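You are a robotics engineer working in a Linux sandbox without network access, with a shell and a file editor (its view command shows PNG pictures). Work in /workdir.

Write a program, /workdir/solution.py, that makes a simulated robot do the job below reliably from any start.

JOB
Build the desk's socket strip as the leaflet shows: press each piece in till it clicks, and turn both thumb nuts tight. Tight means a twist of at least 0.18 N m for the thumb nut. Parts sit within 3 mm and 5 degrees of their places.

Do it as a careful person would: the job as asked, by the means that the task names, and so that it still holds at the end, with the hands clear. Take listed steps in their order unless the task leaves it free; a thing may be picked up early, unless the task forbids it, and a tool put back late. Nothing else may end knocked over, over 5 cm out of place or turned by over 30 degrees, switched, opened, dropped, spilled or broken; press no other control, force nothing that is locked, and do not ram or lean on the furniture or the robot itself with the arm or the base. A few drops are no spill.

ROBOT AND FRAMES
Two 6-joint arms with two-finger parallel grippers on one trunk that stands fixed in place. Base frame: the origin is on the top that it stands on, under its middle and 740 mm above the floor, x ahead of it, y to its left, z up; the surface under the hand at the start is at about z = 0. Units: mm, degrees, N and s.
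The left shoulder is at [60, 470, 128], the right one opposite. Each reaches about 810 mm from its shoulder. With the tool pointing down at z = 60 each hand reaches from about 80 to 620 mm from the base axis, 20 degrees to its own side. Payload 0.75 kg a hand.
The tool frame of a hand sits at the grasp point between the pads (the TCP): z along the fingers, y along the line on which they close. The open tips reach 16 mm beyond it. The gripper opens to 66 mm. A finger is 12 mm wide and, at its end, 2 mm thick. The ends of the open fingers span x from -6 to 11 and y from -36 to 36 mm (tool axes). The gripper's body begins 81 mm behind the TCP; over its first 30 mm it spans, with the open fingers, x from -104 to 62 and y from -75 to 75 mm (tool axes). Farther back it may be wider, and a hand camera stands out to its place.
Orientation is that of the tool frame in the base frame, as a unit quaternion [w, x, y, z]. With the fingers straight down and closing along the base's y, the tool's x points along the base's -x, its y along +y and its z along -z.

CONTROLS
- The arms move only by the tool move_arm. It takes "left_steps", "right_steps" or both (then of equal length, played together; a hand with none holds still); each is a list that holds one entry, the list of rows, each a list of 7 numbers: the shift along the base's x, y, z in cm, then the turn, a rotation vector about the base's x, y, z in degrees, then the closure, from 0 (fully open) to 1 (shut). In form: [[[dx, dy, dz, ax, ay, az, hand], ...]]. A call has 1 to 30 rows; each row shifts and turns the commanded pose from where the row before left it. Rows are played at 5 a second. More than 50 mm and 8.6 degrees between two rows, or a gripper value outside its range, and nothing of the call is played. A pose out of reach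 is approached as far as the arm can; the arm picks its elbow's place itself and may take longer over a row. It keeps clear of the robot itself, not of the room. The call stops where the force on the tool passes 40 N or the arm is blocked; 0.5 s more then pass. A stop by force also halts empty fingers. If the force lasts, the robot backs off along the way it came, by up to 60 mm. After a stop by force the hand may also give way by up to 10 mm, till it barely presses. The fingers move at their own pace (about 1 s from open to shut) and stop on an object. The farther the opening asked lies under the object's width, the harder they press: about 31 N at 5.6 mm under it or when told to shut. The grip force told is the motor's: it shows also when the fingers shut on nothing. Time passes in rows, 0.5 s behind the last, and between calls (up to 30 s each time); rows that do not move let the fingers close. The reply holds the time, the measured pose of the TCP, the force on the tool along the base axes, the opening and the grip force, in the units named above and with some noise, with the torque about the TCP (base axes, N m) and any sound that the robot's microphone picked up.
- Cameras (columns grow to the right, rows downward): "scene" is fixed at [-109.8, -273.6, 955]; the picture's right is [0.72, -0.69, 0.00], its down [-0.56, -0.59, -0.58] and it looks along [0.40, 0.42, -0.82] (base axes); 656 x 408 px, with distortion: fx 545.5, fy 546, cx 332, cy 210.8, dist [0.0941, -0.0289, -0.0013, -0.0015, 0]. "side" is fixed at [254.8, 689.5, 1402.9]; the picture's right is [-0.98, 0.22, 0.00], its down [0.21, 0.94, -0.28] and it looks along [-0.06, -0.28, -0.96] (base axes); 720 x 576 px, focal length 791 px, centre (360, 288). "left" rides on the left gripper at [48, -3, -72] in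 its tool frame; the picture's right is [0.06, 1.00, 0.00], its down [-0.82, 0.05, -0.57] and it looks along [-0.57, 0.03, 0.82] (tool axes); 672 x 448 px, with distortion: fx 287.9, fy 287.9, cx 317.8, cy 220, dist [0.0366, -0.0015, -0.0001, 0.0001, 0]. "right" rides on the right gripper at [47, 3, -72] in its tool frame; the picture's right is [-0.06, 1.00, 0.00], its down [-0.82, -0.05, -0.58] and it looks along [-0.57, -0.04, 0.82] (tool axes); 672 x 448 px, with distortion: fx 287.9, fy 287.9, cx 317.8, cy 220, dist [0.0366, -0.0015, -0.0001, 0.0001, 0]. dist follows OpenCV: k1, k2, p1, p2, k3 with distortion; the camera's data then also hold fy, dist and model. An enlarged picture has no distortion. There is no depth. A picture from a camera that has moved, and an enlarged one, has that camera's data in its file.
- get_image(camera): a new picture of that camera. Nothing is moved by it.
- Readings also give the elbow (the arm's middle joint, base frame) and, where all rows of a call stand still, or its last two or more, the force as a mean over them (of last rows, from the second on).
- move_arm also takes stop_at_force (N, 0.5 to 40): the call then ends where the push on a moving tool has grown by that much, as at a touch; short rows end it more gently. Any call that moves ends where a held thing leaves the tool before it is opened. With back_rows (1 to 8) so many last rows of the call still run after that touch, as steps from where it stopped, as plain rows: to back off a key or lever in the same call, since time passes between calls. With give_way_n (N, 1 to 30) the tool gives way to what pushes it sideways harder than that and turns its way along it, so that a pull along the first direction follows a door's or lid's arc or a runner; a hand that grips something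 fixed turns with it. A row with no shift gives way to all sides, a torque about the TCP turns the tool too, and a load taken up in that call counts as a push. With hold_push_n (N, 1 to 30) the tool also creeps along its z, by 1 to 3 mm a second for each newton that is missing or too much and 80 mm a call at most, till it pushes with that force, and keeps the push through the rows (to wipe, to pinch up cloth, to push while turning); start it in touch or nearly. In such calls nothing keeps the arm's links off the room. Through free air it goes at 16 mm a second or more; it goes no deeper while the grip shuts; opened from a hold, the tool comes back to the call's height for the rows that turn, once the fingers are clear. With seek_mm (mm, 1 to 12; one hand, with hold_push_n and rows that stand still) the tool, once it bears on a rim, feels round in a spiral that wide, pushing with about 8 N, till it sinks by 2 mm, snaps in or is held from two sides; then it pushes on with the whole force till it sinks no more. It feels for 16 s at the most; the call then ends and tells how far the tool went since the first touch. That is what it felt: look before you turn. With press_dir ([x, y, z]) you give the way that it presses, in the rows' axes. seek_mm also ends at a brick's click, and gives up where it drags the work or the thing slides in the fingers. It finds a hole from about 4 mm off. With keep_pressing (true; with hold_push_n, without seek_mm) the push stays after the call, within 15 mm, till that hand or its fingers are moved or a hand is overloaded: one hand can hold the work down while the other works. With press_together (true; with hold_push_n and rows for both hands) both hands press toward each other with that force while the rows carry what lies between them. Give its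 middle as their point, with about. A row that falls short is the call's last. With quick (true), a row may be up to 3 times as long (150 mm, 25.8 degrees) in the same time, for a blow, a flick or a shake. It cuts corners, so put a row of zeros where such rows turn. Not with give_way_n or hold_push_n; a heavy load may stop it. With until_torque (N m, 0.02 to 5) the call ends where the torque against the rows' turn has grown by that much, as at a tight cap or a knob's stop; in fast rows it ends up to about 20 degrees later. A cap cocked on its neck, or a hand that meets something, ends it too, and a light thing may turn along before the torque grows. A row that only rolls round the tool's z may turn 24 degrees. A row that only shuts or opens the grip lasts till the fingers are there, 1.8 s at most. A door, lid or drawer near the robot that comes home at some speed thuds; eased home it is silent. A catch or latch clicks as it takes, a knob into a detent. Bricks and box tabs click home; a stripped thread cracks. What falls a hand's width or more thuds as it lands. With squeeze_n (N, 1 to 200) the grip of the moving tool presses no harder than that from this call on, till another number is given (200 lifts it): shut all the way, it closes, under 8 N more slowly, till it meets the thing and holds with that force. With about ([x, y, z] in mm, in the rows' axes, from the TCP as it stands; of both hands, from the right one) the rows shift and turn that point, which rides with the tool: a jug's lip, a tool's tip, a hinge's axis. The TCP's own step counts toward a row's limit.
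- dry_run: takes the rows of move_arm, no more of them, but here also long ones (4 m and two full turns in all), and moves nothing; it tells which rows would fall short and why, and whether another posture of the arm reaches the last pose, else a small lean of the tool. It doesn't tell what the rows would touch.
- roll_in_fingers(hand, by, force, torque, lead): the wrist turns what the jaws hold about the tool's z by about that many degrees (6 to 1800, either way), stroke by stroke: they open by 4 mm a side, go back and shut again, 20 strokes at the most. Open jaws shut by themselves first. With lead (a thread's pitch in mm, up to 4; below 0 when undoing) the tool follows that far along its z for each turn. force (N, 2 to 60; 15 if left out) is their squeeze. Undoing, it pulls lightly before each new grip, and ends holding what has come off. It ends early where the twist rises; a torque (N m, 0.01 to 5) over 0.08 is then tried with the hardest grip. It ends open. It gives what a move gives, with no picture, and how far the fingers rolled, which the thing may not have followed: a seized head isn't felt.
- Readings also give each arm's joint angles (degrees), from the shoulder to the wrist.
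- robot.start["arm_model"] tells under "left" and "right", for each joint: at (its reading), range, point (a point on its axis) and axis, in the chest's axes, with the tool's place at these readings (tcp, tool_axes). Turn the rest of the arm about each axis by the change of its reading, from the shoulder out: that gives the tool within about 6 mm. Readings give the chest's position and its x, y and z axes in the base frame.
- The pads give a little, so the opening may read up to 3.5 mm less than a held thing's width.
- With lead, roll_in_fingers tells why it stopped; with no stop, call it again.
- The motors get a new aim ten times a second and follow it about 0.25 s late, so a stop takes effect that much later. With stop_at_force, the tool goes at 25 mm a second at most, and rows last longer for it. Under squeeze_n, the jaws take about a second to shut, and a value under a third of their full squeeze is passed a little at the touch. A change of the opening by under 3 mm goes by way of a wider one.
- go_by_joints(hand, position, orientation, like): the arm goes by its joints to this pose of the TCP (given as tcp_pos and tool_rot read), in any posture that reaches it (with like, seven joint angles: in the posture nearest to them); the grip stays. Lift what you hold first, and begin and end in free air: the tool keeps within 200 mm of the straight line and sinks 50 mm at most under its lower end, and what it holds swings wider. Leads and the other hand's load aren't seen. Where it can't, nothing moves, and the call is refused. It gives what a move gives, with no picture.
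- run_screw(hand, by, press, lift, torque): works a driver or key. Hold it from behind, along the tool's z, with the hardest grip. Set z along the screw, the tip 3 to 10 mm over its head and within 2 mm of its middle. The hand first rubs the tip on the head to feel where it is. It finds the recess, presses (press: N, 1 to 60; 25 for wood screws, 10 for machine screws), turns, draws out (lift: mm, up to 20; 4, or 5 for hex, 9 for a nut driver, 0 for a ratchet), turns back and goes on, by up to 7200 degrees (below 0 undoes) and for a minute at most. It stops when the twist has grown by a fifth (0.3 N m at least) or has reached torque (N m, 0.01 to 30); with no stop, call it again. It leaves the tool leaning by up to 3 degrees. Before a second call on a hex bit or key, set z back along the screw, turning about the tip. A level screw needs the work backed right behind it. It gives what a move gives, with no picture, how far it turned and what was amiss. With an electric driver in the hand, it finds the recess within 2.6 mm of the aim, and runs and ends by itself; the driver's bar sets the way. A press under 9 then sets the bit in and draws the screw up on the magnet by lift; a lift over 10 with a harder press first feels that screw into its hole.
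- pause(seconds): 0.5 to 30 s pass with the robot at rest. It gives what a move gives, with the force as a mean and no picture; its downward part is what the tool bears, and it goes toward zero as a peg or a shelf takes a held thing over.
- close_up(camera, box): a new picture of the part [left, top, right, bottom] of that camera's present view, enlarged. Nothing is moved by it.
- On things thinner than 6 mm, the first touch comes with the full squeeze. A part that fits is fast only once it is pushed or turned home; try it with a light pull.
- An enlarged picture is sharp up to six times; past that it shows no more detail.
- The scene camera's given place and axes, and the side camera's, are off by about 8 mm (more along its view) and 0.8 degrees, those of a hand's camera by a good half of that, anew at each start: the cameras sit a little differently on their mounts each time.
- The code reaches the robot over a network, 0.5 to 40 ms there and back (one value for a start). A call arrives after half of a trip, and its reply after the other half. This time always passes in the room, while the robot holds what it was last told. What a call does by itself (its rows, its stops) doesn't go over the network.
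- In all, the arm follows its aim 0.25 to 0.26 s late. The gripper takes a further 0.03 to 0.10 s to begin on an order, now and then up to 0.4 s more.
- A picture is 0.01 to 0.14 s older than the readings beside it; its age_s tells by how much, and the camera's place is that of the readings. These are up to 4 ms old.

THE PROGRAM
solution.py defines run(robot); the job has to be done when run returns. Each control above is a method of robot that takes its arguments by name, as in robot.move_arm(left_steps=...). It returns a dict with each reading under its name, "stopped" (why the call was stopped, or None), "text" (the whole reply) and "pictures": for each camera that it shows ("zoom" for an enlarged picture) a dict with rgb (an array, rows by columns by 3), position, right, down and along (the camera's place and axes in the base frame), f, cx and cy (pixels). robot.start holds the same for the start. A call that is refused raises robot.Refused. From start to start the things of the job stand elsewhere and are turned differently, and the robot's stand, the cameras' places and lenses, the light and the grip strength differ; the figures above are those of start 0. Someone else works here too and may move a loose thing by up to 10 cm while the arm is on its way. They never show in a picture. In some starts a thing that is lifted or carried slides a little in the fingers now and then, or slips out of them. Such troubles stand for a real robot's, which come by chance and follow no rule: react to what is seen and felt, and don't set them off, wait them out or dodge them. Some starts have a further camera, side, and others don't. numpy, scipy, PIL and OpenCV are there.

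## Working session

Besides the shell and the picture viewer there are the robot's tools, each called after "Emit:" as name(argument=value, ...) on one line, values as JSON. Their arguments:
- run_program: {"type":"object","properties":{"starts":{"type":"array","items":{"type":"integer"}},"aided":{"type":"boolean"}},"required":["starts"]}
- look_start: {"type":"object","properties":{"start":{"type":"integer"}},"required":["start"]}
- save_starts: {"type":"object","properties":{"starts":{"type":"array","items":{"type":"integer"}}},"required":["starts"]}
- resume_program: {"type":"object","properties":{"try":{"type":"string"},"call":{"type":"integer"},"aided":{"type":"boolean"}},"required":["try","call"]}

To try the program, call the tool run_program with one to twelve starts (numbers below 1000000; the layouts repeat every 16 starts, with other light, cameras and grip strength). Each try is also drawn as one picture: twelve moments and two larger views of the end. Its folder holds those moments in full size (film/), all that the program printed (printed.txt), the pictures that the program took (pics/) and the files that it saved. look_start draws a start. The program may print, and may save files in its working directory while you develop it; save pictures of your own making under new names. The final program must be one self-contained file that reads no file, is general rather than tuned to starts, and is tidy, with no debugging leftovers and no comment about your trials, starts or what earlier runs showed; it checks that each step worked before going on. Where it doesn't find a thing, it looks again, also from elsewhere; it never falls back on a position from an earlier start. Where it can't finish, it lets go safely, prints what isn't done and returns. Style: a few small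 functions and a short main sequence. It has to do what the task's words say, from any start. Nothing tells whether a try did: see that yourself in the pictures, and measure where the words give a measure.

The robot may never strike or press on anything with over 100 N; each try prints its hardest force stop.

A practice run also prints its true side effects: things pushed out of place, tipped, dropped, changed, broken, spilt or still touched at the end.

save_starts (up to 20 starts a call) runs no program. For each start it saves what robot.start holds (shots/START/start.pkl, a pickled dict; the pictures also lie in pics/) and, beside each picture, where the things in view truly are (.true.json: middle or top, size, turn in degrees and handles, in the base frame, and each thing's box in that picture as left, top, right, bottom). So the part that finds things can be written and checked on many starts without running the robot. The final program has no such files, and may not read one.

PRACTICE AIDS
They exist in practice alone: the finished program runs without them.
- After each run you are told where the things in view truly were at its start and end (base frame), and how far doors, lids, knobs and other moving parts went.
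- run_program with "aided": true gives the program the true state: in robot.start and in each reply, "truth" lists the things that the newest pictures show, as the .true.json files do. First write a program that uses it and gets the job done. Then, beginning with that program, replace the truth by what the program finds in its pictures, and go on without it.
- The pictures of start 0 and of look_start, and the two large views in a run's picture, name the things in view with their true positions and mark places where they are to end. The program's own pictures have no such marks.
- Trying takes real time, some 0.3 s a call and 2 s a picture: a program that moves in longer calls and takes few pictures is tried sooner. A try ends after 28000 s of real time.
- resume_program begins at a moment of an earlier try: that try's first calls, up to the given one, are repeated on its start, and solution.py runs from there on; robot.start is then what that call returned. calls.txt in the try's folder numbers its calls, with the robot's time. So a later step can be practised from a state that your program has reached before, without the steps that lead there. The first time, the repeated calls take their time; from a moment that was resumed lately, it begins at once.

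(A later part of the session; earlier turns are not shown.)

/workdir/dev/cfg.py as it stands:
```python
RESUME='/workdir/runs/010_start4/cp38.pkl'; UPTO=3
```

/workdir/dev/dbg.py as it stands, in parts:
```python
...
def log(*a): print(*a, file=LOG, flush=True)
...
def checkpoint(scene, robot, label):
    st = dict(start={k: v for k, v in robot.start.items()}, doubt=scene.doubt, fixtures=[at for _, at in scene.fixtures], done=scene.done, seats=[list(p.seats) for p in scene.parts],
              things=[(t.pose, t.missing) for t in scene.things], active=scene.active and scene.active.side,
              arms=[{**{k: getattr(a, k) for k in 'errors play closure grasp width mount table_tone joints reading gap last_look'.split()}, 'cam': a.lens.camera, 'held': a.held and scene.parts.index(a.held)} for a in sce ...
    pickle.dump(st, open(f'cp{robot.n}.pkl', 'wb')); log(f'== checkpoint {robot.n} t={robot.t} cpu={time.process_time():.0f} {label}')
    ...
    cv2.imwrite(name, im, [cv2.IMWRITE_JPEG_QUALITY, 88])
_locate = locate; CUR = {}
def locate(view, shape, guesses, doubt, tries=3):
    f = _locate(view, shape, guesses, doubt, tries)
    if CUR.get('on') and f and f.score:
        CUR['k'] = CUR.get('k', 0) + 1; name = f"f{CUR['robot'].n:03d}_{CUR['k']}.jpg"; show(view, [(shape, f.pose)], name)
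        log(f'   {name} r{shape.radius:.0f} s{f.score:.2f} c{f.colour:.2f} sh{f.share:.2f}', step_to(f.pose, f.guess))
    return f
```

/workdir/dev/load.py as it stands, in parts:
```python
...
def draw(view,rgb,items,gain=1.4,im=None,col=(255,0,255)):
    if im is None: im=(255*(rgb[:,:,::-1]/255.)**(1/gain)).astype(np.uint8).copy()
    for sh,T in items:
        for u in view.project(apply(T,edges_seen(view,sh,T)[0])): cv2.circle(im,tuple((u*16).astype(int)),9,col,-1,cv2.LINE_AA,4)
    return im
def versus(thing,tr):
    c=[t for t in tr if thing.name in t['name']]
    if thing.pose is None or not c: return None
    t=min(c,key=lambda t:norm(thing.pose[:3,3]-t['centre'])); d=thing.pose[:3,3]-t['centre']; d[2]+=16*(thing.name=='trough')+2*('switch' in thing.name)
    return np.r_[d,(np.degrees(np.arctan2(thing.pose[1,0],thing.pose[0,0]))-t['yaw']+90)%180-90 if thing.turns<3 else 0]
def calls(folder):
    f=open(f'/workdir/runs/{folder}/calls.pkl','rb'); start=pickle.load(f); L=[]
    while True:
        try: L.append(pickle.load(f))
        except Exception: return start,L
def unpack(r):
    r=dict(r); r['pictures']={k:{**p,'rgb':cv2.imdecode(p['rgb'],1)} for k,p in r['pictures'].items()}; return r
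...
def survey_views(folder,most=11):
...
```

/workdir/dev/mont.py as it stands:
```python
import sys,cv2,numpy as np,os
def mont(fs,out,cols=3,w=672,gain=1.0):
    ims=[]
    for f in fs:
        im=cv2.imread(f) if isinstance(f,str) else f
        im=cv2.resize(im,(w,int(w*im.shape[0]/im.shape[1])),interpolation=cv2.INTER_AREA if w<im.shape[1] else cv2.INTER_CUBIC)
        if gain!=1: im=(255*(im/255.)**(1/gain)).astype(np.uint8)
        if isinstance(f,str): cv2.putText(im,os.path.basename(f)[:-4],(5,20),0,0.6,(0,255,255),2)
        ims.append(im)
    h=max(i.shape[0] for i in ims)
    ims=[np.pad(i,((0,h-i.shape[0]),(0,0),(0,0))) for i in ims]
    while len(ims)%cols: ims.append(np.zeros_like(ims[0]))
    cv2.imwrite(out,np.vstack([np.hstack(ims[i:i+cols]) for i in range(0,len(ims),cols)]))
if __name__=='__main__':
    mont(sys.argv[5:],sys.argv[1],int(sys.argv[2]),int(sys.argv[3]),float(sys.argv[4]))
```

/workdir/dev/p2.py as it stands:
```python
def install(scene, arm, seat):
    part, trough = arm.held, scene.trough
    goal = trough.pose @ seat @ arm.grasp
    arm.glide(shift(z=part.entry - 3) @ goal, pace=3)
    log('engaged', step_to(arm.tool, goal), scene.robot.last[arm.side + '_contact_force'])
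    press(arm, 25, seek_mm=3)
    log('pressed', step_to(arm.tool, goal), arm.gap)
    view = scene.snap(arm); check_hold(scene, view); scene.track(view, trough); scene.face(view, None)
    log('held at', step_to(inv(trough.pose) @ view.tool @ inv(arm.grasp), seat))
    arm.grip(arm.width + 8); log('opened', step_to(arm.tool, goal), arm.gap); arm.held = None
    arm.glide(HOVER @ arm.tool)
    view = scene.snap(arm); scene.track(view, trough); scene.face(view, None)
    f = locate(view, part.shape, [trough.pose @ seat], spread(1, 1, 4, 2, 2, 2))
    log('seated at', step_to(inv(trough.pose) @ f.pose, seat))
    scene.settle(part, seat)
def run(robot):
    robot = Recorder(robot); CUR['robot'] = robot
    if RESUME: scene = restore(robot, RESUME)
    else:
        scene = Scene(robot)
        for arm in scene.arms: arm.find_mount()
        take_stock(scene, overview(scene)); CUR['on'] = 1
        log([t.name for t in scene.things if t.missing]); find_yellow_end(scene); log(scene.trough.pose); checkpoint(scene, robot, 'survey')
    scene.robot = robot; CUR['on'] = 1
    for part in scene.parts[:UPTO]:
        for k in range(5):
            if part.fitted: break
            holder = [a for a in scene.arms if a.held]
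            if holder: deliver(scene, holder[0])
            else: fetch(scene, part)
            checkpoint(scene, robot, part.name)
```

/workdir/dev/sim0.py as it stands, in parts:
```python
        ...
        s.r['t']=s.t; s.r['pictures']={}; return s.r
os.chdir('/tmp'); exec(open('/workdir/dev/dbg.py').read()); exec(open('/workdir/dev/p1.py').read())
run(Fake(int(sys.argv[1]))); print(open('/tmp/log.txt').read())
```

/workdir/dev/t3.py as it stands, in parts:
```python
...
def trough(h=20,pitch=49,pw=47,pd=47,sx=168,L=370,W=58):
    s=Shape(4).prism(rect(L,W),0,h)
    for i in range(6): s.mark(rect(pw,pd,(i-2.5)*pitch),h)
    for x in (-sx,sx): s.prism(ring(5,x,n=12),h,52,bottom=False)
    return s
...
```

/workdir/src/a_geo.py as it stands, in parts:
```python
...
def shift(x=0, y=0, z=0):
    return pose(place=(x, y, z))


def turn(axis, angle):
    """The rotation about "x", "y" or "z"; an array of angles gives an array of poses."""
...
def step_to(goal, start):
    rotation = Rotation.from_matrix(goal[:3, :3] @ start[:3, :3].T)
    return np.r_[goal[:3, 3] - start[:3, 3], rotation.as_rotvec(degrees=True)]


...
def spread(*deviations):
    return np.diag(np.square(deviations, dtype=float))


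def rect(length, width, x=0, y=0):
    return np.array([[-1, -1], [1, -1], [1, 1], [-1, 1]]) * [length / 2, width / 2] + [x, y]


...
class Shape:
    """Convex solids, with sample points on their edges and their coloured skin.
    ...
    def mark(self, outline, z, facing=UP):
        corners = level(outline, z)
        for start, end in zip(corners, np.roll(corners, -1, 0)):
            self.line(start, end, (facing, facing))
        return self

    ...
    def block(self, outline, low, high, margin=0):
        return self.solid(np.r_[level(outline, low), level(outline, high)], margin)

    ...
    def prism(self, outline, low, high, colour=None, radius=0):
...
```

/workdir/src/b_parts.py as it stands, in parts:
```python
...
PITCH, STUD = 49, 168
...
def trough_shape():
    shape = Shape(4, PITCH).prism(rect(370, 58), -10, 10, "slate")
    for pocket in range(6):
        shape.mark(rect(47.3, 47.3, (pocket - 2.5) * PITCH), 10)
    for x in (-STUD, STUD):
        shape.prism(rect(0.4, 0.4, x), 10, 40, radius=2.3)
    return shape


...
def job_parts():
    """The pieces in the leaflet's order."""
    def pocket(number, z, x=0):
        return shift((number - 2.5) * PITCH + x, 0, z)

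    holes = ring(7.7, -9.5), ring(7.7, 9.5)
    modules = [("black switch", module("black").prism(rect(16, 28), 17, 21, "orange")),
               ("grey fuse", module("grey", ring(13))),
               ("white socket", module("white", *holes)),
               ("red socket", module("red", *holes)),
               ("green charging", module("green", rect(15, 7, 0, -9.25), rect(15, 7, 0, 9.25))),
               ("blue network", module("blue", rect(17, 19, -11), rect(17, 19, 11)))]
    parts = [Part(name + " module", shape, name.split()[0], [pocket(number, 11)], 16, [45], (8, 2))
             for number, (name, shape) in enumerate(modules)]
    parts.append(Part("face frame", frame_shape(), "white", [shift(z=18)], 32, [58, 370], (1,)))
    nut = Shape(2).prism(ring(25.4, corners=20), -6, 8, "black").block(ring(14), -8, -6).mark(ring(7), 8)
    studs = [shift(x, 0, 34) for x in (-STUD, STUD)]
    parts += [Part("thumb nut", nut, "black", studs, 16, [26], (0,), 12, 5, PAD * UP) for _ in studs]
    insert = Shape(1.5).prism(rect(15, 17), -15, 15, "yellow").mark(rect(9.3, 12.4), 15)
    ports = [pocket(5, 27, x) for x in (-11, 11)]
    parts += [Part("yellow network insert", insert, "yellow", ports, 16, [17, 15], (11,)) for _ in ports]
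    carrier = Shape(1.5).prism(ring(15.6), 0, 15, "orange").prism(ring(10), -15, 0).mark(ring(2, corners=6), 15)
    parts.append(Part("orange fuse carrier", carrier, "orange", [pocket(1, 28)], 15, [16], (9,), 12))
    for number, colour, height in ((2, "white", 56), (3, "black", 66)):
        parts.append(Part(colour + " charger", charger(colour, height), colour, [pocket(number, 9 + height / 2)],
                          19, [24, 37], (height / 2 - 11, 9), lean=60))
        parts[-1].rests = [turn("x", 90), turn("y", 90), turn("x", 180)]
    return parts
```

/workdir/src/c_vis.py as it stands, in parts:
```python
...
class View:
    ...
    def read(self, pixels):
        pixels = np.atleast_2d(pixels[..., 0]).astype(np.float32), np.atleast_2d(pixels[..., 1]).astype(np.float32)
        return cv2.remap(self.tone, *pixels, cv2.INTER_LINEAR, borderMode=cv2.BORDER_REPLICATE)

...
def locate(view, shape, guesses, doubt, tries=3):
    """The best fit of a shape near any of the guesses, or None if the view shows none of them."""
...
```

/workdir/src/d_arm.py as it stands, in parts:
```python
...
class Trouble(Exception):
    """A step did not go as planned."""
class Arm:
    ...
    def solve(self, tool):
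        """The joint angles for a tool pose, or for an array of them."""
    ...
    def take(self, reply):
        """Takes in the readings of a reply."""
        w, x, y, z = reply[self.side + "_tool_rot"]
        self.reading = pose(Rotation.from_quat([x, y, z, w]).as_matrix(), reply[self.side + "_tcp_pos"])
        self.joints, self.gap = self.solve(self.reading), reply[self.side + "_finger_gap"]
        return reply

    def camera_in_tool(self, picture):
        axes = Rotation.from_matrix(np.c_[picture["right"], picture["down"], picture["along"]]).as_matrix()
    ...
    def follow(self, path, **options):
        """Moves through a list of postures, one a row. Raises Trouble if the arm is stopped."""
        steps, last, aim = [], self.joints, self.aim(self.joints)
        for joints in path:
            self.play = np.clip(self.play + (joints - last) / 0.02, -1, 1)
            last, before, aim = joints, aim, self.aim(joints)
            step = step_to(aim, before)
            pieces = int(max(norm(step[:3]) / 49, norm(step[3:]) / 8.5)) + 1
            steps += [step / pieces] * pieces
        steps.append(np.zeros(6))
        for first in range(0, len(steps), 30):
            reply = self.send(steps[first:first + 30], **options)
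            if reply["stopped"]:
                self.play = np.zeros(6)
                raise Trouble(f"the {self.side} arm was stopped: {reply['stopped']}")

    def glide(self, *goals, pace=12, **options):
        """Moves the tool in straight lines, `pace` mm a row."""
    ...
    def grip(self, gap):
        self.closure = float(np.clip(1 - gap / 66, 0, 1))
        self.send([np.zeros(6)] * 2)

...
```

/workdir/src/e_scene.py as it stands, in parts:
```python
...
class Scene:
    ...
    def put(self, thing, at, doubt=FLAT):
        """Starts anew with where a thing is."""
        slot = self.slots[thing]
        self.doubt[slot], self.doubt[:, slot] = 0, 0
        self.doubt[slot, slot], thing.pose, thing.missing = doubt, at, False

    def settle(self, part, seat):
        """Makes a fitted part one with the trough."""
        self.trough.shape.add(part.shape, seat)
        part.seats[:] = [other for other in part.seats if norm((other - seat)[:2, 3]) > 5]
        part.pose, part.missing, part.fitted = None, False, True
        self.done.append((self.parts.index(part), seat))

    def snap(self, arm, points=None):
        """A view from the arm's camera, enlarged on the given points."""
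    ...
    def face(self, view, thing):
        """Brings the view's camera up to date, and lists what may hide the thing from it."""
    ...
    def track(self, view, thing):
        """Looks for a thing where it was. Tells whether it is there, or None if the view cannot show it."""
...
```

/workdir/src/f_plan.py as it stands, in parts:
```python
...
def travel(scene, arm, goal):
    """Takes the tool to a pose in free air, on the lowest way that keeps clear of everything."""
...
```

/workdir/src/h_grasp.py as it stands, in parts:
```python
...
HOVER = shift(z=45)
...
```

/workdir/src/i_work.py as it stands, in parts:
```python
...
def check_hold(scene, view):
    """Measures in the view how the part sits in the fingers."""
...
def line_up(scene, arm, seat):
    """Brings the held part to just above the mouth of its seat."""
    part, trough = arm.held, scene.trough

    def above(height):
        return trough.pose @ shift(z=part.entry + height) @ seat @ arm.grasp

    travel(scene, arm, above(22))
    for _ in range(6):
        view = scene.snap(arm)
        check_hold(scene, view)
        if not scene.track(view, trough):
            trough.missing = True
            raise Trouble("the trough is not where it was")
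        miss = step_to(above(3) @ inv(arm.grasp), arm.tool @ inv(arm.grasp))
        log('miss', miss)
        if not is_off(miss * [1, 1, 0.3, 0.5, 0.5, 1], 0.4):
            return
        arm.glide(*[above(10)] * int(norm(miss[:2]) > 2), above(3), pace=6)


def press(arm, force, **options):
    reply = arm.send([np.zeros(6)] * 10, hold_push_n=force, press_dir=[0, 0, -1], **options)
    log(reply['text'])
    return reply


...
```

Emit:
resume_program(try="011_start4", call=57)

```text
start 4: the program ran to its end; ended at 337 s after 90 calls; force stops 0; side effects: none; picture: runs/012_start4/film.png
truly, at the start (base frame, mm): socket trough middle [230.0, 170.0, 26.0], turned -90.0 degrees; face frame middle [355.0, 170.0, 8.0], turned -90.0 degrees; black switch module middle [276.0, 452.0, 19.0], turned -57.0 degrees; grey fuse module middle [440.0, 427.0, 17.0], turned 73.0 degrees; white socket module middle [418.0, 507.0, 17.0], turned 155.0 degrees; red socket module middle [434.0, 179.0, 17.0], turned 45.0 degrees; green charging module middle [153.0, 345.0, 17.0], turned -112.0 degrees; blue network module middle [355.0, 428.0, 17.0], turned -121.0 degrees; thumb nut middle [294.0, 60.0, 8.0], turned 11.0 degrees; yellow network insert middle [233.0, -46.0, 15.0], turned -35.0 degrees; thumb nut middle [362.0, -146.0, 8.0], turned 41.0 degrees; yellow network insert middle [147.0, 155.0, 15.0], turned -121.0 degrees; white charger middle [437.0, 3.0, 12.0], turned -34.0 degrees; black charger middle [93.0, -50.0, 12.0], turned -12.0 degrees; orange fuse carrier middle [476.0, -164.0, 15.0], turned 43.0 degrees; blue label bottle middle [370.0, -378.0, 67.0], turned -90.0 degrees
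truly, at the end (base frame, mm): socket trough middle [230.0, 170.0, 26.0], turned -90.0 degrees; face frame middle [355.0, 170.0, 8.0], turned -90.0 degrees; black switch module middle [230.0, 292.0, 27.0], turned -90.0 degrees; grey fuse module middle [440.0, 427.0, 17.0], turned 73.0 degrees; white socket module middle [418.0, 507.0, 17.0], turned 155.0 degrees; red socket module middle [434.0, 179.0, 17.0], turned 45.0 degrees; green charging module middle [153.0, 345.0, 17.0], turned -112.0 degrees; blue network module middle [355.0, 428.0, 17.0], turned -121.0 degrees; thumb nut middle [294.0, 60.0, 8.0], turned 11.0 degrees; yellow network insert middle [233.0, -46.0, 15.0], turned -35.0 degrees; thumb nut middle [362.0, -146.0, 8.0], turned 41.0 degrees; yellow network insert middle [147.0, 155.0, 15.0], turned -121.0 degrees; white charger middle [437.0, 3.0, 12.0], turned -34.0 degrees; black charger middle [93.0, -50.0, 12.0], turned -12.0 degrees; orange fuse carrier middle [476.0, -164.0, 15.0], turned 43.0 degrees; red label bottle middle [280.0, -378.0, 67.0], turned -90.0 degrees
plain 1 0 [0.74 0.59 0.61 0.11 0.11 0.22 0.21 0.08 0.13 0.13 0.12 0.32]
plain 5 3 [0.84 0.74 0.35 0.2  0.2  0.15 0.18 0.23 0.17 0.2  0.15 0.26]
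back 3 0 [0.42 0.51 0.43 0.1  0.23 0.15 0.21 0.1  0.15 0.22 0.22 0.21]
back 6 0 [0.52 0.43 0.83 0.15 0.11 0.16 0.13 0.22 0.1  0.16 0.17 0.14]
back 6 4 [0.43 0.64 0.8  0.09 0.22 0.11 0.19 0.15 0.16 0.21 0.24 0.34]
far 8 1 [0.77 0.45 0.59 0.2  0.14 0.12 0.1  0.15 0.11 0.1  0.18 0.1 ]
creep [ 0.06  0.04  0.13 -0.01 -0.06  0.06]
creep [ 0.05  0.05  0.06 -0.01  0.    0.05]
plain 1 0 [0.47 0.99 2.33 0.31 0.18 0.13 0.07 0.16 0.27 0.26 0.19 0.17]
plain 5 3 [0.66 0.61 3.27 0.39 0.2  0.16 0.08 0.35 0.21 0.2  0.19 0.2 ]
back 3 0 [0.8  1.12 0.93 0.29 0.17 0.13 0.07 0.18 0.3  0.17 0.26 0.17]
back 6 0 [0.65 0.68 0.66 0.13 0.21 0.07 0.18 0.07 0.16 0.22 0.13 0.25]
back 6 4 [0.72 0.51 0.69 0.19 0.13 0.21 0.09 0.18 0.23 0.11 0.21 0.23]
far 8 1 [0.78 0.91 0.63 0.17 0.12 0.16 0.14 0.17 0.21 0.14 0.21 0.2 ]
creep [ 0.02  0.06  0.13  0.11 -0.14 -0.09]
creep [ 0.05  0.06  0.05 -0.04  0.01 -0.03]
```

```bash
cd /workdir/dev; cat > t20.py <<'E'
from load import *
_,L=calls('010_start4'); p=unpack(L[30][2])['pictures']['zoom']; im=p['rgb'][:,:,::-1]
_,M=calls('011_start4'); p2=unpack(M[1][2])['pictures']['zoom']['rgb'][:,:,::-1]; p3=unpack(M[57-39][2])['pictures']['zoom']['rgb'][:,:,::-1]; p4=unpack(M[66-39][2])['pictures']['zoom']['rgb'][:,:,::-1]
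g=lambda a:(255*(a/255.)**.65).astype(np.uint8)
mont([g(im[105:225,190:370]),g(p2[60:180,210:430]),g(p3[0:260,170:470]),g(p4[60:180,210:430])],'/workdir/v/a.png',2,750)
E
rm -f ../v/a.png; python3 t20.py
```

```text
(no output)
```

View /workdir/v/a.png

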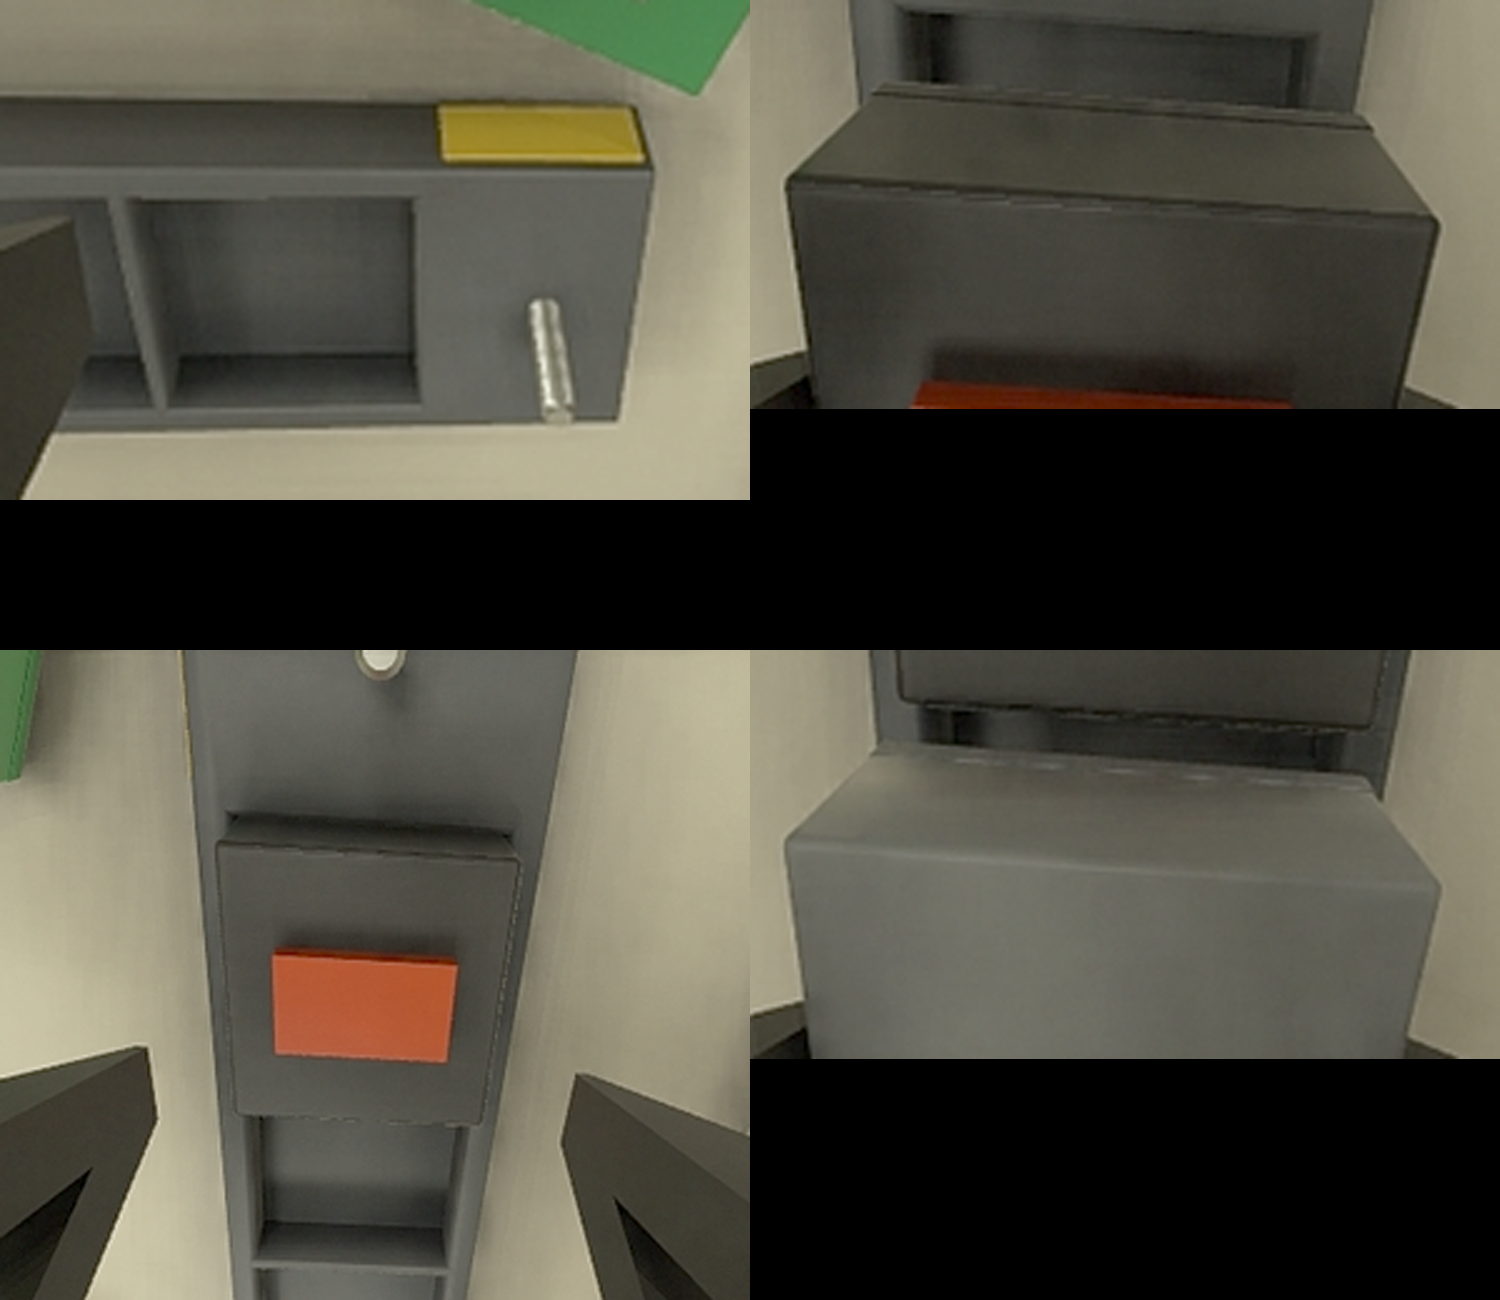

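```bash
cd /workdir/dev; cat > t21.py <<'E'
from load import *
import load
def ts(low,top,stud,pk=47.3,W=58,L=370):
    shape = Shape(2).prism(rect(L, W), low-12, top-12, "slate")
    for pocket in range(6): shape.mark(rect(pk,pk, (pocket - 2.5) * PITCH), top-12)
    for x in (-STUD, STUD): shape.prism(rect(0.4, 0.4, x), top-12, stud-14, radius=2.3)
    return shape
sc,V=survey_views('010_start4',12); v=V[11]; sc.put(sc.trough,shift(233,169,10)@turn('z',-90),spread(6,6,3,1,1,1)); print(sc.track(v,sc.trough)); sc.face(v,sc.trough); T=sc.trough.pose
for a in [(4,24,52),(2,24,52),(0,24,52),(6,24,52),(4,24,56),(4,24,48),(4,24,52,47),(4,24,52,47.6),(4,24,52,47.3,57.5),(4,24,52,47.3,58.5)]:
    f=locate(v,ts(*a),[T@shift(z=-2)],spread(2,2,2,1,1,1)); print(a,round(f.score,3),step_to(f.pose,T))
    if a==(4,24,52): im=draw(v,v.rgb,[(ts(*a),f.pose)])
mont([im[105:225,150:370]],'/workdir/v/a.png',1,1100)
E
rm -f ../v/a.png; python3 t21.py
```

```text
True
(4, 24, 52) 0.869 [ 0.09  0.09 -1.99 -0.02 -0.01 -0.02]
(2, 24, 52) 0.835 [ 1.01  0.02 -2.17 -0.34 -0.97 -0.15]
(0, 24, 52) 0.685 [ 1.61 -0.02 -2.23 -0.39 -1.57  0.02]
(6, 24, 52) 0.789 [-1.7  -0.32 -0.64  0.83  1.35  0.58]
(4, 24, 56) 0.866 [ 0.09  0.09 -1.99 -0.02 -0.01 -0.02]
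(4, 24, 48) 0.867 [ 0.11  0.08 -2.01  0.   -0.01 -0.01]
(4, 24, 52, 47) 0.906 [ 0.1   0.12 -2.   -0.04 -0.14 -0.04]
(4, 24, 52, 47.6) 0.847 [-0.68 -0.38 -1.01  0.22  0.47  0.18]
(4, 24, 52, 47.3, 57.5) 0.836 [-0.04  0.1  -1.92  0.12 -0.19  0.08]
(4, 24, 52, 47.3, 58.5) 0.877 [ 0.25  0.07 -2.05 -0.12  0.11 -0.08]
```

View /workdir/v/a.png

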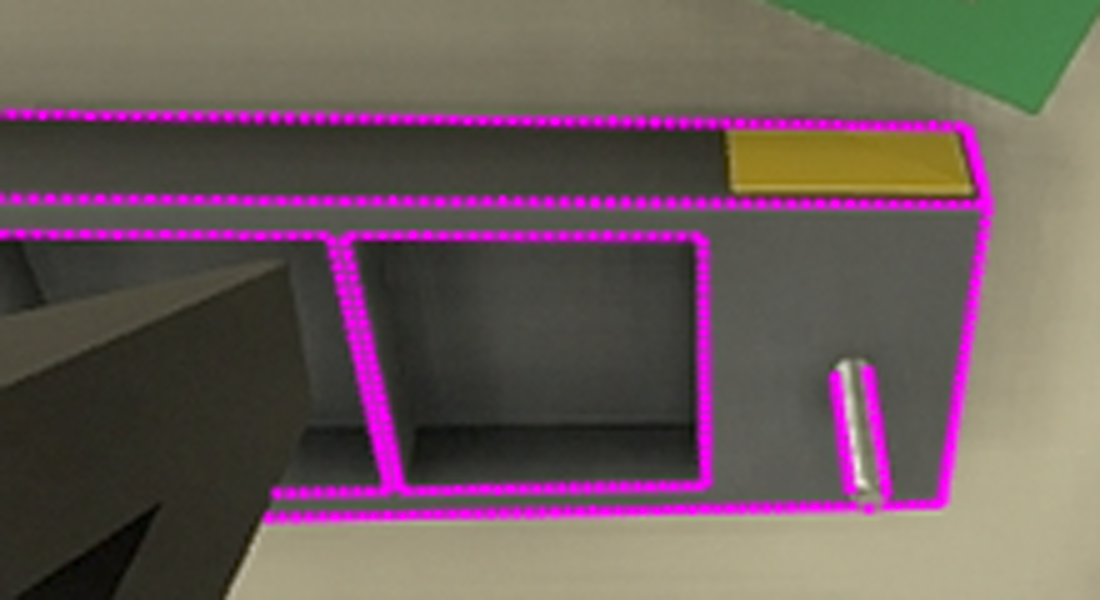

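```bash
cd /workdir; python3 - <<'E'
p='src/b_parts.py'; s=open(p).read()
s=s.replace('.prism(rect(370, 58), -10, 10, "slate")','.prism(rect(370, 58), -10, 10, "slate").block(rect(340, 36), -14, -10)').replace("rect(47.3, 47.3,","rect(47, 47,").replace("10, 40, radius=2.3","10, 36, radius=2.3")
s=s.replace("[shift(z=18)], 32,","[shift(z=18)], 28,").replace("studs, 16, [26]","studs, 12, [26]")
open(p,'w').write(s)
p='src/d_arm.py'; s=open(p).read()
s=s.replace("""        self.joints, self.gap = self.solve(self.reading), reply[self.side + "_finger_gap"]
""","""        self.joints, self.gap = self.solve(self.reading), reply[self.side + "_finger_gap"]
        if reply.get("stopped"):
            self.play = np.zeros(6)
""").replace("""            if reply["stopped"]:
                self.play = np.zeros(6)
""","""            if reply["stopped"]:
""")
open(p,'w').write(s)
p='src/i_work.py'; s=open(p).read()
a=s.index("    travel(scene, arm, above(22))"); b=s.index("def press(")
s=s[:a]+'''    travel(scene, arm, above(22))
    for height in (12, 3, 3):
        view = scene.snap(arm)
        check_hold(scene, view)
        if not scene.track(view, trough):
            trough.missing = True
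            raise Trouble("the trough is not where it was")
        for _ in range(4):
            miss = step_to(above(height) @ inv(arm.grasp), arm.tool @ inv(arm.grasp))
            log('miss', miss)
            if norm(miss * [1, 1, 0.2, 0.3, 0.3, part.shape.radius / 57]) < (0.7 if height == 3 else 2.5):
                break
            arm.glide(above(height), pace=4)


'''+s[b:]
s=s.replace("    log(reply['text'])\n","    log(brief(reply))\n")
open(p,'w').write(s)
p='dev/load.py'; s=open(p).read()
s=s.replace("16*(thing.name=='trough')","12*(thing.name=='trough')"); open(p,'w').write(s)
p='dev/dbg.py'; s=open(p).read()
s=s.replace("""        log(f'   {name} r{shape.radius:.0f} s{f.score:.2f} c{f.colour:.2f} sh{f.share:.2f}', step_to(f.pose, f.guess))
""","""        log(f'   {name} r{shape.radius:.0f} s{f.score:.2f} c{f.colour:.2f} sh{f.share:.2f}', step_to(f.pose, guesses[0]))
        pickle.dump((name, CUR['robot'].n, view.camera, view.arm.table_tone, [(s.planes, s.radius, at) for s, at in view.blockers], f.pose, doubt, shape.radius), FITS); FITS.flush()
""").replace("_locate = locate;","FITS = open('fits.pkl', 'wb')\ndef brief(r): return ' | '.join(l for l in r['text'].split('\\n') if not any(k in l for k in ('tcp_pos', 'tool_rot', 'joint', 'elbow', 'chest', 'contact_force', 'stops so far', 'finger_force'))).replace('; the commanded pose is now the measured one', '').replace(' (the readings are from after the stop)', '')\n_locate = locate;")
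s=s.replace("def brief(r): return ' | '.join(l for l in r['text'].split('\\n') if not any(","def brief(r): return ' | '.join(l for l in r['text'].split('\\n') if not l.startswith(CUR.get('other', 'zz')) and not any(")
open(p,'w').write(s)
p='dev/p2.py'; s=open(p).read()
a=s.index("def install"); b=s.index("def run(")
s='''def install(scene, arm, seat):
    part, trough = arm.held, scene.trough; CUR['other'] = 'right_' if arm.side == 'left' else 'left_'
    goal = trough.pose @ seat @ arm.grasp
    arm.glide(shift(z=part.entry - 3) @ goal, pace=3)
    log('engaged', step_to(arm.tool, goal))
    nut = 'nut' in part.name
    r = press(arm, 8 if nut else 15, seek_mm=3)
    log('pressed', step_to(arm.tool, goal), arm.gap)
    if not nut and 'heard' not in r:
        r = press(arm, 26); log('pressed', step_to(arm.tool, goal), arm.gap)
    view = scene.snap(arm); check_hold(scene, view); scene.track(view, trough); scene.face(view, None)
    log('held at', step_to(inv(trough.pose) @ view.tool @ inv(arm.grasp), seat))
    if nut:
        checkpoint(scene, scene.robot, 'nut on')
        for k in range(4):
            r = arm.take(scene.robot.roll_in_fingers(hand=arm.side, by=1800, lead=0.8, torque=0.22)); log(brief(r)); log('rolled', step_to(arm.tool, goal), arm.gap)
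            if r['stopped']: break
    arm.grip(arm.width + 8); log('opened', step_to(arm.tool, goal), arm.gap); arm.held = None
    arm.glide(HOVER @ arm.tool)
    view = scene.snap(arm); scene.track(view, trough); scene.face(view, None); view.blockers = view.blockers
    f = locate(view, part.shape, [trough.pose @ seat], spread(1, 1, 4, 2, 2, 2))
    log('seated at', step_to(inv(trough.pose) @ f.pose, seat))
    scene.settle(part, seat)
'''+s[b:]
open(p,'w').write(s)
E
echo "RESUME=None; UPTO=14" > dev/cfg.py; dev/build.sh dev/dbg.py dev/cfg.py dev/p2.py
```

```text
1317 solution.py
```

Emit:
run_program(starts=[4,0])

```text
start 4: the program crashed; ended at 240 s after 135 calls; force stops 0; side effects: none; picture: runs/013_start4/film.png
truly, at the start (base frame, mm): socket trough middle [230.0, 170.0, 26.0], turned -90.0 degrees; face frame middle [355.0, 170.0, 8.0], turned -90.0 degrees; black switch module middle [276.0, 452.0, 19.0], turned -57.0 degrees; grey fuse module middle [440.0, 427.0, 17.0], turned 73.0 degrees; white socket module middle [418.0, 507.0, 17.0], turned 155.0 degrees; red socket module middle [434.0, 179.0, 17.0], turned 45.0 degrees; green charging module middle [153.0, 345.0, 17.0], turned -112.0 degrees; blue network module middle [355.0, 428.0, 17.0], turned -121.0 degrees; thumb nut middle [294.0, 60.0, 8.0], turned 11.0 degrees; yellow network insert middle [233.0, -46.0, 15.0], turned -35.0 degrees; thumb nut middle [362.0, -146.0, 8.0], turned 41.0 degrees; yellow network insert middle [147.0, 155.0, 15.0], turned -121.0 degrees; white charger middle [437.0, 3.0, 12.0], turned -34.0 degrees; black charger middle [93.0, -50.0, 12.0], turned -12.0 degrees; orange fuse carrier middle [476.0, -164.0, 15.0], turned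 43.0 degrees; blue label bottle middle [370.0, -378.0, 67.0], turned -90.0 degrees
truly, at the end (base frame, mm): socket trough middle [230.0, 170.0, 26.0], turned -90.0 degrees; face frame middle [355.0, 170.0, 8.0], turned -90.0 degrees; black switch module middle [230.0, 292.0, 27.0], turned -90.0 degrees; grey fuse module middle [230.0, 243.0, 25.0], turned 1.0 degrees; white socket module middle [230.0, 194.0, 25.0], turned 91.0 degrees; red socket module middle [230.0, 145.0, 26.0], turned 90.0 degrees; green charging module middle [153.0, 345.0, 17.0], turned -112.0 degrees; blue network module middle [355.0, 428.0, 17.0], turned -121.0 degrees; thumb nut middle [294.0, 60.0, 8.0], turned 11.0 degrees; yellow network insert middle [233.0, -46.0, 15.0], turned -35.0 degrees; thumb nut middle [362.0, -146.0, 8.0], turned 41.0 degrees; yellow network insert middle [147.0, 155.0, 15.0], turned -121.0 degrees; white charger middle [437.0, 3.0, 12.0], turned -34.0 degrees; black charger middle [93.0, -50.0, 12.0], turned -12.0 degrees; orange fuse carrier middle [476.0, -164.0, 15.0], turned 43.0 degrees; red label bottle middle [280.0, -378.0, 67.0], turned -90.0 degrees
Traceback (most recent call last):
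  File "solution.py", line 1316, in run
    else: fetch(scene, part)
          ~~~~~^^^^^^^^^^^^^
  File "solution.py", line 1159, in fetch
    raise Trouble(f"the fingers did not close on the {part.name}")
<run_path>.Trouble: the fingers did not close on the green charging module

start 0: the program crashed; ended at 223 s after 120 calls; force stops 0; side effects: none; picture: runs/013_start0/film.png
truly, at the start (base frame, mm): socket trough middle [287.0, 245.0, 26.0], turned -91.0 degrees; face frame middle [378.0, 228.0, 8.0], turned -92.0 degrees; black switch module middle [179.0, 573.0, 19.0], turned 138.0 degrees; grey fuse module middle [408.0, 482.0, 17.0], turned -84.0 degrees; white socket module middle [498.0, 579.0, 17.0], turned -47.0 degrees; red socket module middle [230.0, 498.0, 17.0], turned 77.0 degrees; green charging module middle [61.0, 325.0, 17.0], turned -61.0 degrees; blue network module middle [343.0, 587.0, 17.0], turned -17.0 degrees; thumb nut middle [533.0, -42.0, 8.0], turned -21.0 degrees; yellow network insert middle [200.0, 18.0, 15.0], turned -21.0 degrees; thumb nut middle [448.0, 22.0, 8.0], turned -4.0 degrees; yellow network insert middle [221.0, 88.0, 15.0], turned -22.0 degrees; white charger middle [440.0, -150.0, 12.0], turned 120.0 degrees; black charger middle [250.0, -134.0, 12.0], turned -126.0 degrees; orange fuse carrier middle [383.0, 13.0, 15.0], turned 100.0 degrees; red spray head middle [251.0, -240.0, 37.0], turned -90.0 degrees
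truly, at the end (base frame, mm): socket trough middle [288.0, 245.0, 26.0], turned -91.0 degrees; face frame middle [378.0, 228.0, 8.0], turned -92.0 degrees; black switch module middle [290.0, 368.0, 27.0], turned 89.0 degrees; grey fuse module middle [289.0, 319.0, 26.0], turned 178.0 degrees; white socket module middle [288.0, 270.0, 25.0], turned -91.0 degrees; red socket module middle [230.0, 498.0, 17.0], turned 77.0 degrees; green charging module middle [61.0, 325.0, 17.0], turned -61.0 degrees; blue network module middle [343.0, 587.0, 17.0], turned -17.0 degrees; thumb nut middle [533.0, -42.0, 8.0], turned -21.0 degrees; yellow network insert middle [200.0, 18.0, 15.0], turned -21.0 degrees; thumb nut middle [448.0, 22.0, 8.0], turned -4.0 degrees; yellow network insert middle [221.0, 88.0, 15.0], turned -22.0 degrees; white charger middle [440.0, -150.0, 12.0], turned 120.0 degrees; black charger middle [250.0, -134.0, 12.0], turned -126.0 degrees; orange fuse carrier middle [383.0, 13.0, 15.0], turned 100.0 degrees; spray caddy middle [299.0, -550.0, 21.0], turned -90.0 degrees
Traceback (most recent call last):
  File "solution.py", line 1316, in run
    else: fetch(scene, part)
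          ~~~~~^^^^^^^^^^^^^
  File "solution.py", line 1159, in fetch
    raise Trouble(f"the fingers did not close on the {part.name}")
<run_path>.Trouble: the fingers did not close on the red socket module
```

```bash
cd /workdir; grep -h "heard\|went\|held at\|seated\|pressed" runs/013_start[40]/log.txt | cut -c1-330; cd dev; python3 - <<'E'
from load import *
for f in ('013_start4','013_start0'):
    _,L=calls(f)
    print([(len(kw['left_steps'][0]),round(kw['left_steps'][0][0][6],2),r['left_finger_gap'],r['left_finger_force'],round(r['t']-L[i-1][2]['t'],1)) for i,(n,kw,r) in enumerate(L) if 'left_steps' in kw and not np.any(np.array(kw['left_steps'][0])[:,:6]) and 'hold_push_n' not in kw])
E
```

```text
t: 126.9 | left_mean force: [-2.14, 1.16, 9.63] | left_wrist_torque: [0.23, -0.09, 0.03] | left_finger_gap: 43.8 | the left tool went since the first touch: [-3.1, 1.5, -15.6] | heard: snap | stopped in row 10 (left hand): it sank and bears again, or is held from two sides
pressed [-0.26  0.78 -1.27 -0.17 -1.17  0.27] 43.8
held at [-0.65  0.13 -0.46  1.05  0.02  0.37]
seated at [-0.36 -1.27  1.6  -1.15 -0.23  0.39]
t: 172.7 | left_mean force: [-1.05, 0.6, 7.99] | left_wrist_torque: [0.13, 0.25, -0.01] | left_finger_gap: 44.0 | the left tool went since the first touch: [0.0, 0.0, -5.1] | heard: snap | stopped in row 10 (left hand): it sank and bears again, or is held from two sides
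pressed [-0.28 -0.62  1.08  0.09 -0.53 -0.35] 44.0
held at [ 0.41 -0.14  1.22  0.85 -0.41 -0.38]
seated at [ 0.31 -0.04  2.11  0.81 -0.67 -0.38]
t: 207.0 | left_mean force: [-2.39, 1.13, 8.4] | left_wrist_torque: [0.05, 0.29, -0.04] | left_finger_gap: 44.5 | the left tool went since the first touch: [0.1, 0.0, -5.9] | heard: snap | stopped in row 10 (left hand): it sank and bears again, or is held from two sides
pressed [ 0.3  -0.22 -0.1   0.01 -0.34  0.17] 44.5
held at [ 0.08 -0.2   0.64  0.4  -0.26  0.13]
seated at [-0.03 -0.1   1.51  0.33 -0.91  0.07]
t: 125.3 | left_mean force: [-2.16, 1.66, 7.9] | left_wrist_torque: [-0.06, 0.15, -0.01] | left_finger_gap: 43.7 | the left tool went since the first touch: [-0.1, 0.1, -5.9] | heard: snap | stopped in row 10 (left hand): it sank and bears again, or is held from two sides
pressed [ 0.17  0.11 -0.12  0.19 -0.5  -0.54] 43.7
held at [ 0.   -0.02  0.32  0.77 -0.28 -0.01]
seated at [ 0.57 -0.05  0.54  0.25  0.03 -0.37]
t: 162.9 | left_mean force: [-0.91, 2.19, 8.27] | left_wrist_torque: [0.1, -0.02, 0.01] | left_finger_gap: 43.8 | the left tool went since the first touch: [-0.1, 0.0, -6.2] | heard: snap | stopped in row 10 (left hand): it sank and bears again, or is held from two sides
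pressed [ 0.16  0.09  0.01 -0.48  0.01  0.76] 43.8
held at [ 0.16  0.27  0.09  0.03 -0.61  1.09]
seated at [ 0.22  0.09  0.61 -0.13 -0.22  0.73]
t: 196.1 | left_mean force: [-1.73, 2.49, 7.7] | left_wrist_torque: [0.15, 0.06, -0.03] | left_finger_gap: 44.4 | the left tool went since the first touch: [-0.1, -0.1, -6.0] | heard: snap | stopped in row 10 (left hand): it sank and bears again, or is held from two sides
pressed [-0.29 -0.31 -0.44 -0.84 -0.29  0.44] 44.4
held at [ 0.47  0.05 -0.1   0.25 -0.66  0.58]
seated at [ 0.31 -0.    0.43  0.17 -0.55  0.62]
t: 229.4 | left_mean force: [-2.45, 1.5, 7.55] | left_wrist_torque: [-0.03, 0.04, 0.05] | left_finger_gap: 44.6 | the left tool went since the first touch: [-0.1, 0.0, -4.8] | heard: snap | stopped in row 10 (left hand): it sank and bears again, or is held from two sides
pressed [-0.21 -0.16  1.12 -0.3  -0.02 -0.01] 44.6
held at [ 0.12  0.06  1.52 -0.01 -0.34  0.11]
seated at [ 0.1   0.05  1.84  0.34 -0.4   0.12]Traceback (most recent call last):
  File "<stdin>", line 4, in <module>
KeyError: 't'
```

```bash
cd /workdir/dev; python3 - <<'E'
from load import *
for f in ('013_start4','013_start0'):
    _,L=calls(f); L=[l for l in L if l[0]=='move_arm']
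    print([(round(kw['left_steps'][0][0][6],2),r['left_finger_gap'],r['left_finger_force'],round(r['t']-L[i-1][2]['t'],1)) for i,(n,kw,r) in enumerate(L) if 'left_steps' in kw and not np.any(np.array(kw['left_steps'][0])[:,:6]) and 'hold_push_n' not in kw])
E
tail -4 ../runs/013_start4/log.txt;  tail -4 ../runs/013_start0/log.txt; cd ..;  rm -f v/a.png; python3 dev/mont.py v/a.png 4 420 1 $(ls runs/013_start4/f*.jpg | tail -2) $(ls runs/013_start0/f*.jpg | tail -2)
```

```text
[(1.0, 43.7, 33.1, 1.6), (0.2, 52.7, 0.2, 1.6), (1.0, 43.8, 32.9, 1.4), (0.2, 52.8, 0.0, 1.7), (1.0, 44.4, 32.8, 1.6), (0.2, 53.3, 0.0, 1.6), (1.0, 44.6, 32.6, 1.3), (0.2, 53.3, 0.1, 1.6), (1.0, 0.2, 26.1, 1.7)]
[(1.0, 43.8, 30.7, 1.3), (0.2, 53.0, 0.1, 1.6), (1.0, 44.0, 30.5, 1.8), (0.2, 52.9, 0.0, 1.7), (1.0, 44.5, 30.7, 1.7), (0.2, 53.7, 0.0, 1.7), (1.0, 0.0, 22.8, 1.6)]
seated at [ 0.1   0.05  1.84  0.34 -0.4   0.12]
== checkpoint 129 t=232.5 cpu=58 red socket module
   f131_52.jpg r36 s0.90 c0.90 sh1.00 [ 3.32 -3.14  1.17  0.45 -0.49 -0.52]
   f133_53.jpg r36 s0.92 c0.90 sh1.00 [ 0.43  0.31 -0.11  0.09 -0.04 -0.1 ]
seated at [-0.03 -0.1   1.51  0.33 -0.91  0.07]
== checkpoint 113 t=210.3 cpu=57 white socket module
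   f116_40.jpg r36 s0.94 c0.96 sh1.00 [ 2.8  -0.72  1.63 -0.06 -0.07  0.4 ]
   f118_41.jpg r36 s0.92 c0.96 sh1.00 [ 0.21  0.09 -0.13  0.05  0.08  0.06]
```

View /workdir/v/a.png

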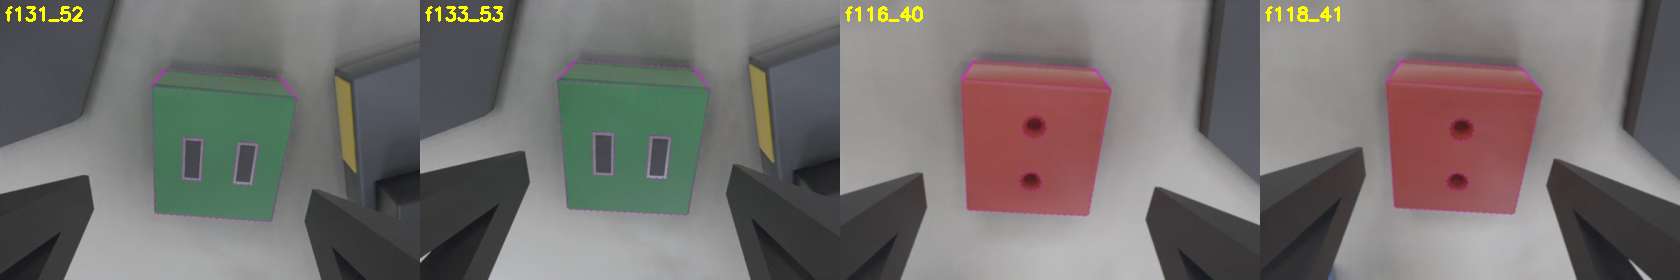

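```bash
cd /workdir/dev; python3 - <<'E'
from load import *
for f in ('013_start4','013_start0'):
    S,L=calls(f)
    for n,kw,r in [l for l in L if l[0]=='move_arm'][-4:]:
        print(np.array(kw['left_steps'][0])[:,:3].sum(0)*10,r['left_tcp_pos'],r['left_joint angles'],r['left_contact_force'],r['stopped'],[l for l in r['text'].split('\n') if not l.startswith(('left_','right_','chest','t:'))])
print(S['arm_model']['left']['range'])
E
```

```text
[-79.9  205.69 -20.25] [150.9, 342.8, 77.9] [56.5, -33.1, 0.0, 149.7, -1.8, 63.0, -55.2] [1.0, -1.7, 0.0] None ["left joints allow a turn about the tool's z of: [120.0, -230.0]"]
[  2.86  -2.63 -39.19] [154.8, 340.7, 62.9] [56.9, -30.1, 0.0, 151.2, -3.0, 58.3, -55.2] [0.2, 0.0, 2.2] None ["left hand out of reach, approached as far as the arm can: row 3 (row 3: the arm would meet the robot's body; short by 9.0 mm and 0.0 degrees)", "left joints allow a turn about the tool's z of: [0.0, -100.0]"]
[ -1.62  -1.67 -28.02] [154.7, 340.8, 62.7] [56.9, -30.1, 0.0, 151.2, -3.0, 58.3, -55.2] [-0.3, 1.8, 1.5] None ["left hand out of reach, approached as far as the arm can: row 1 (row 1: the arm would meet the robot's body; short by 4.0 mm and 0.0 degrees)", "left joints allow a turn about the tool's z of: [0.0, -100.0]"]
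[0. 0. 0.] [154.9, 340.9, 62.1] [56.9, -30.0, 0.0, 151.3, -3.0, 58.1, -55.5] [-0.8, -0.1, 1.7] None ["left joints allow a turn about the tool's z of: [120.0, -230.0]"]
[-3.3   2.71 -0.96] [228.2, 505.7, 78.7] [-8.1, -29.9, 0.0, 147.6, -3.7, 61.2, 67.8] [3.7, -0.2, -0.1] None ["left joints allow a turn about the tool's z of: [240.0, -100.0]"]
[  1.87   0.61 -41.17] [230.0, 506.7, 53.4] [-8.9, -26.8, 0.0, 151.3, -3.5, 53.2, 66.8] [-0.4, -1.2, 2.7] None ["left hand out of reach, approached as far as the arm can: row 4 (row 4: the arm would meet the robot's body; short by 10.0 mm and 0.0 degrees)", "left joints allow a turn about the tool's z of: [130.0, -30.0]"]
[ -0.22  -0.36 -19.42] [229.6, 506.6, 52.8] [-8.9, -26.7, 0.0, 151.4, -3.5, 53.0, 66.8] [-0.7, 0.4, 1.2] None ["left hand out of reach, approached as far as the arm can: row 2 (row 2: the arm would meet the robot's body; short by 4.0 mm and 0.0 degrees)", "left joints allow a turn about the tool's z of: [130.0, -30.0]"]
[0. 0. 0.] [228.9, 506.9, 51.4] [-9.6, -26.4, 0.0, 151.5, -2.9, 52.8, 65.8] [1.8, 0.6, 1.6] None ["left joints allow a turn about the tool's z of: [240.0, -110.0]"]
[[-175.0, 175.0], [-104.0, 70.0], [0.0, 0.0], [2.0, 178.0], [-175.0, 175.0], [-105.0, 126.0], [-175.0, 175.0]]
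```

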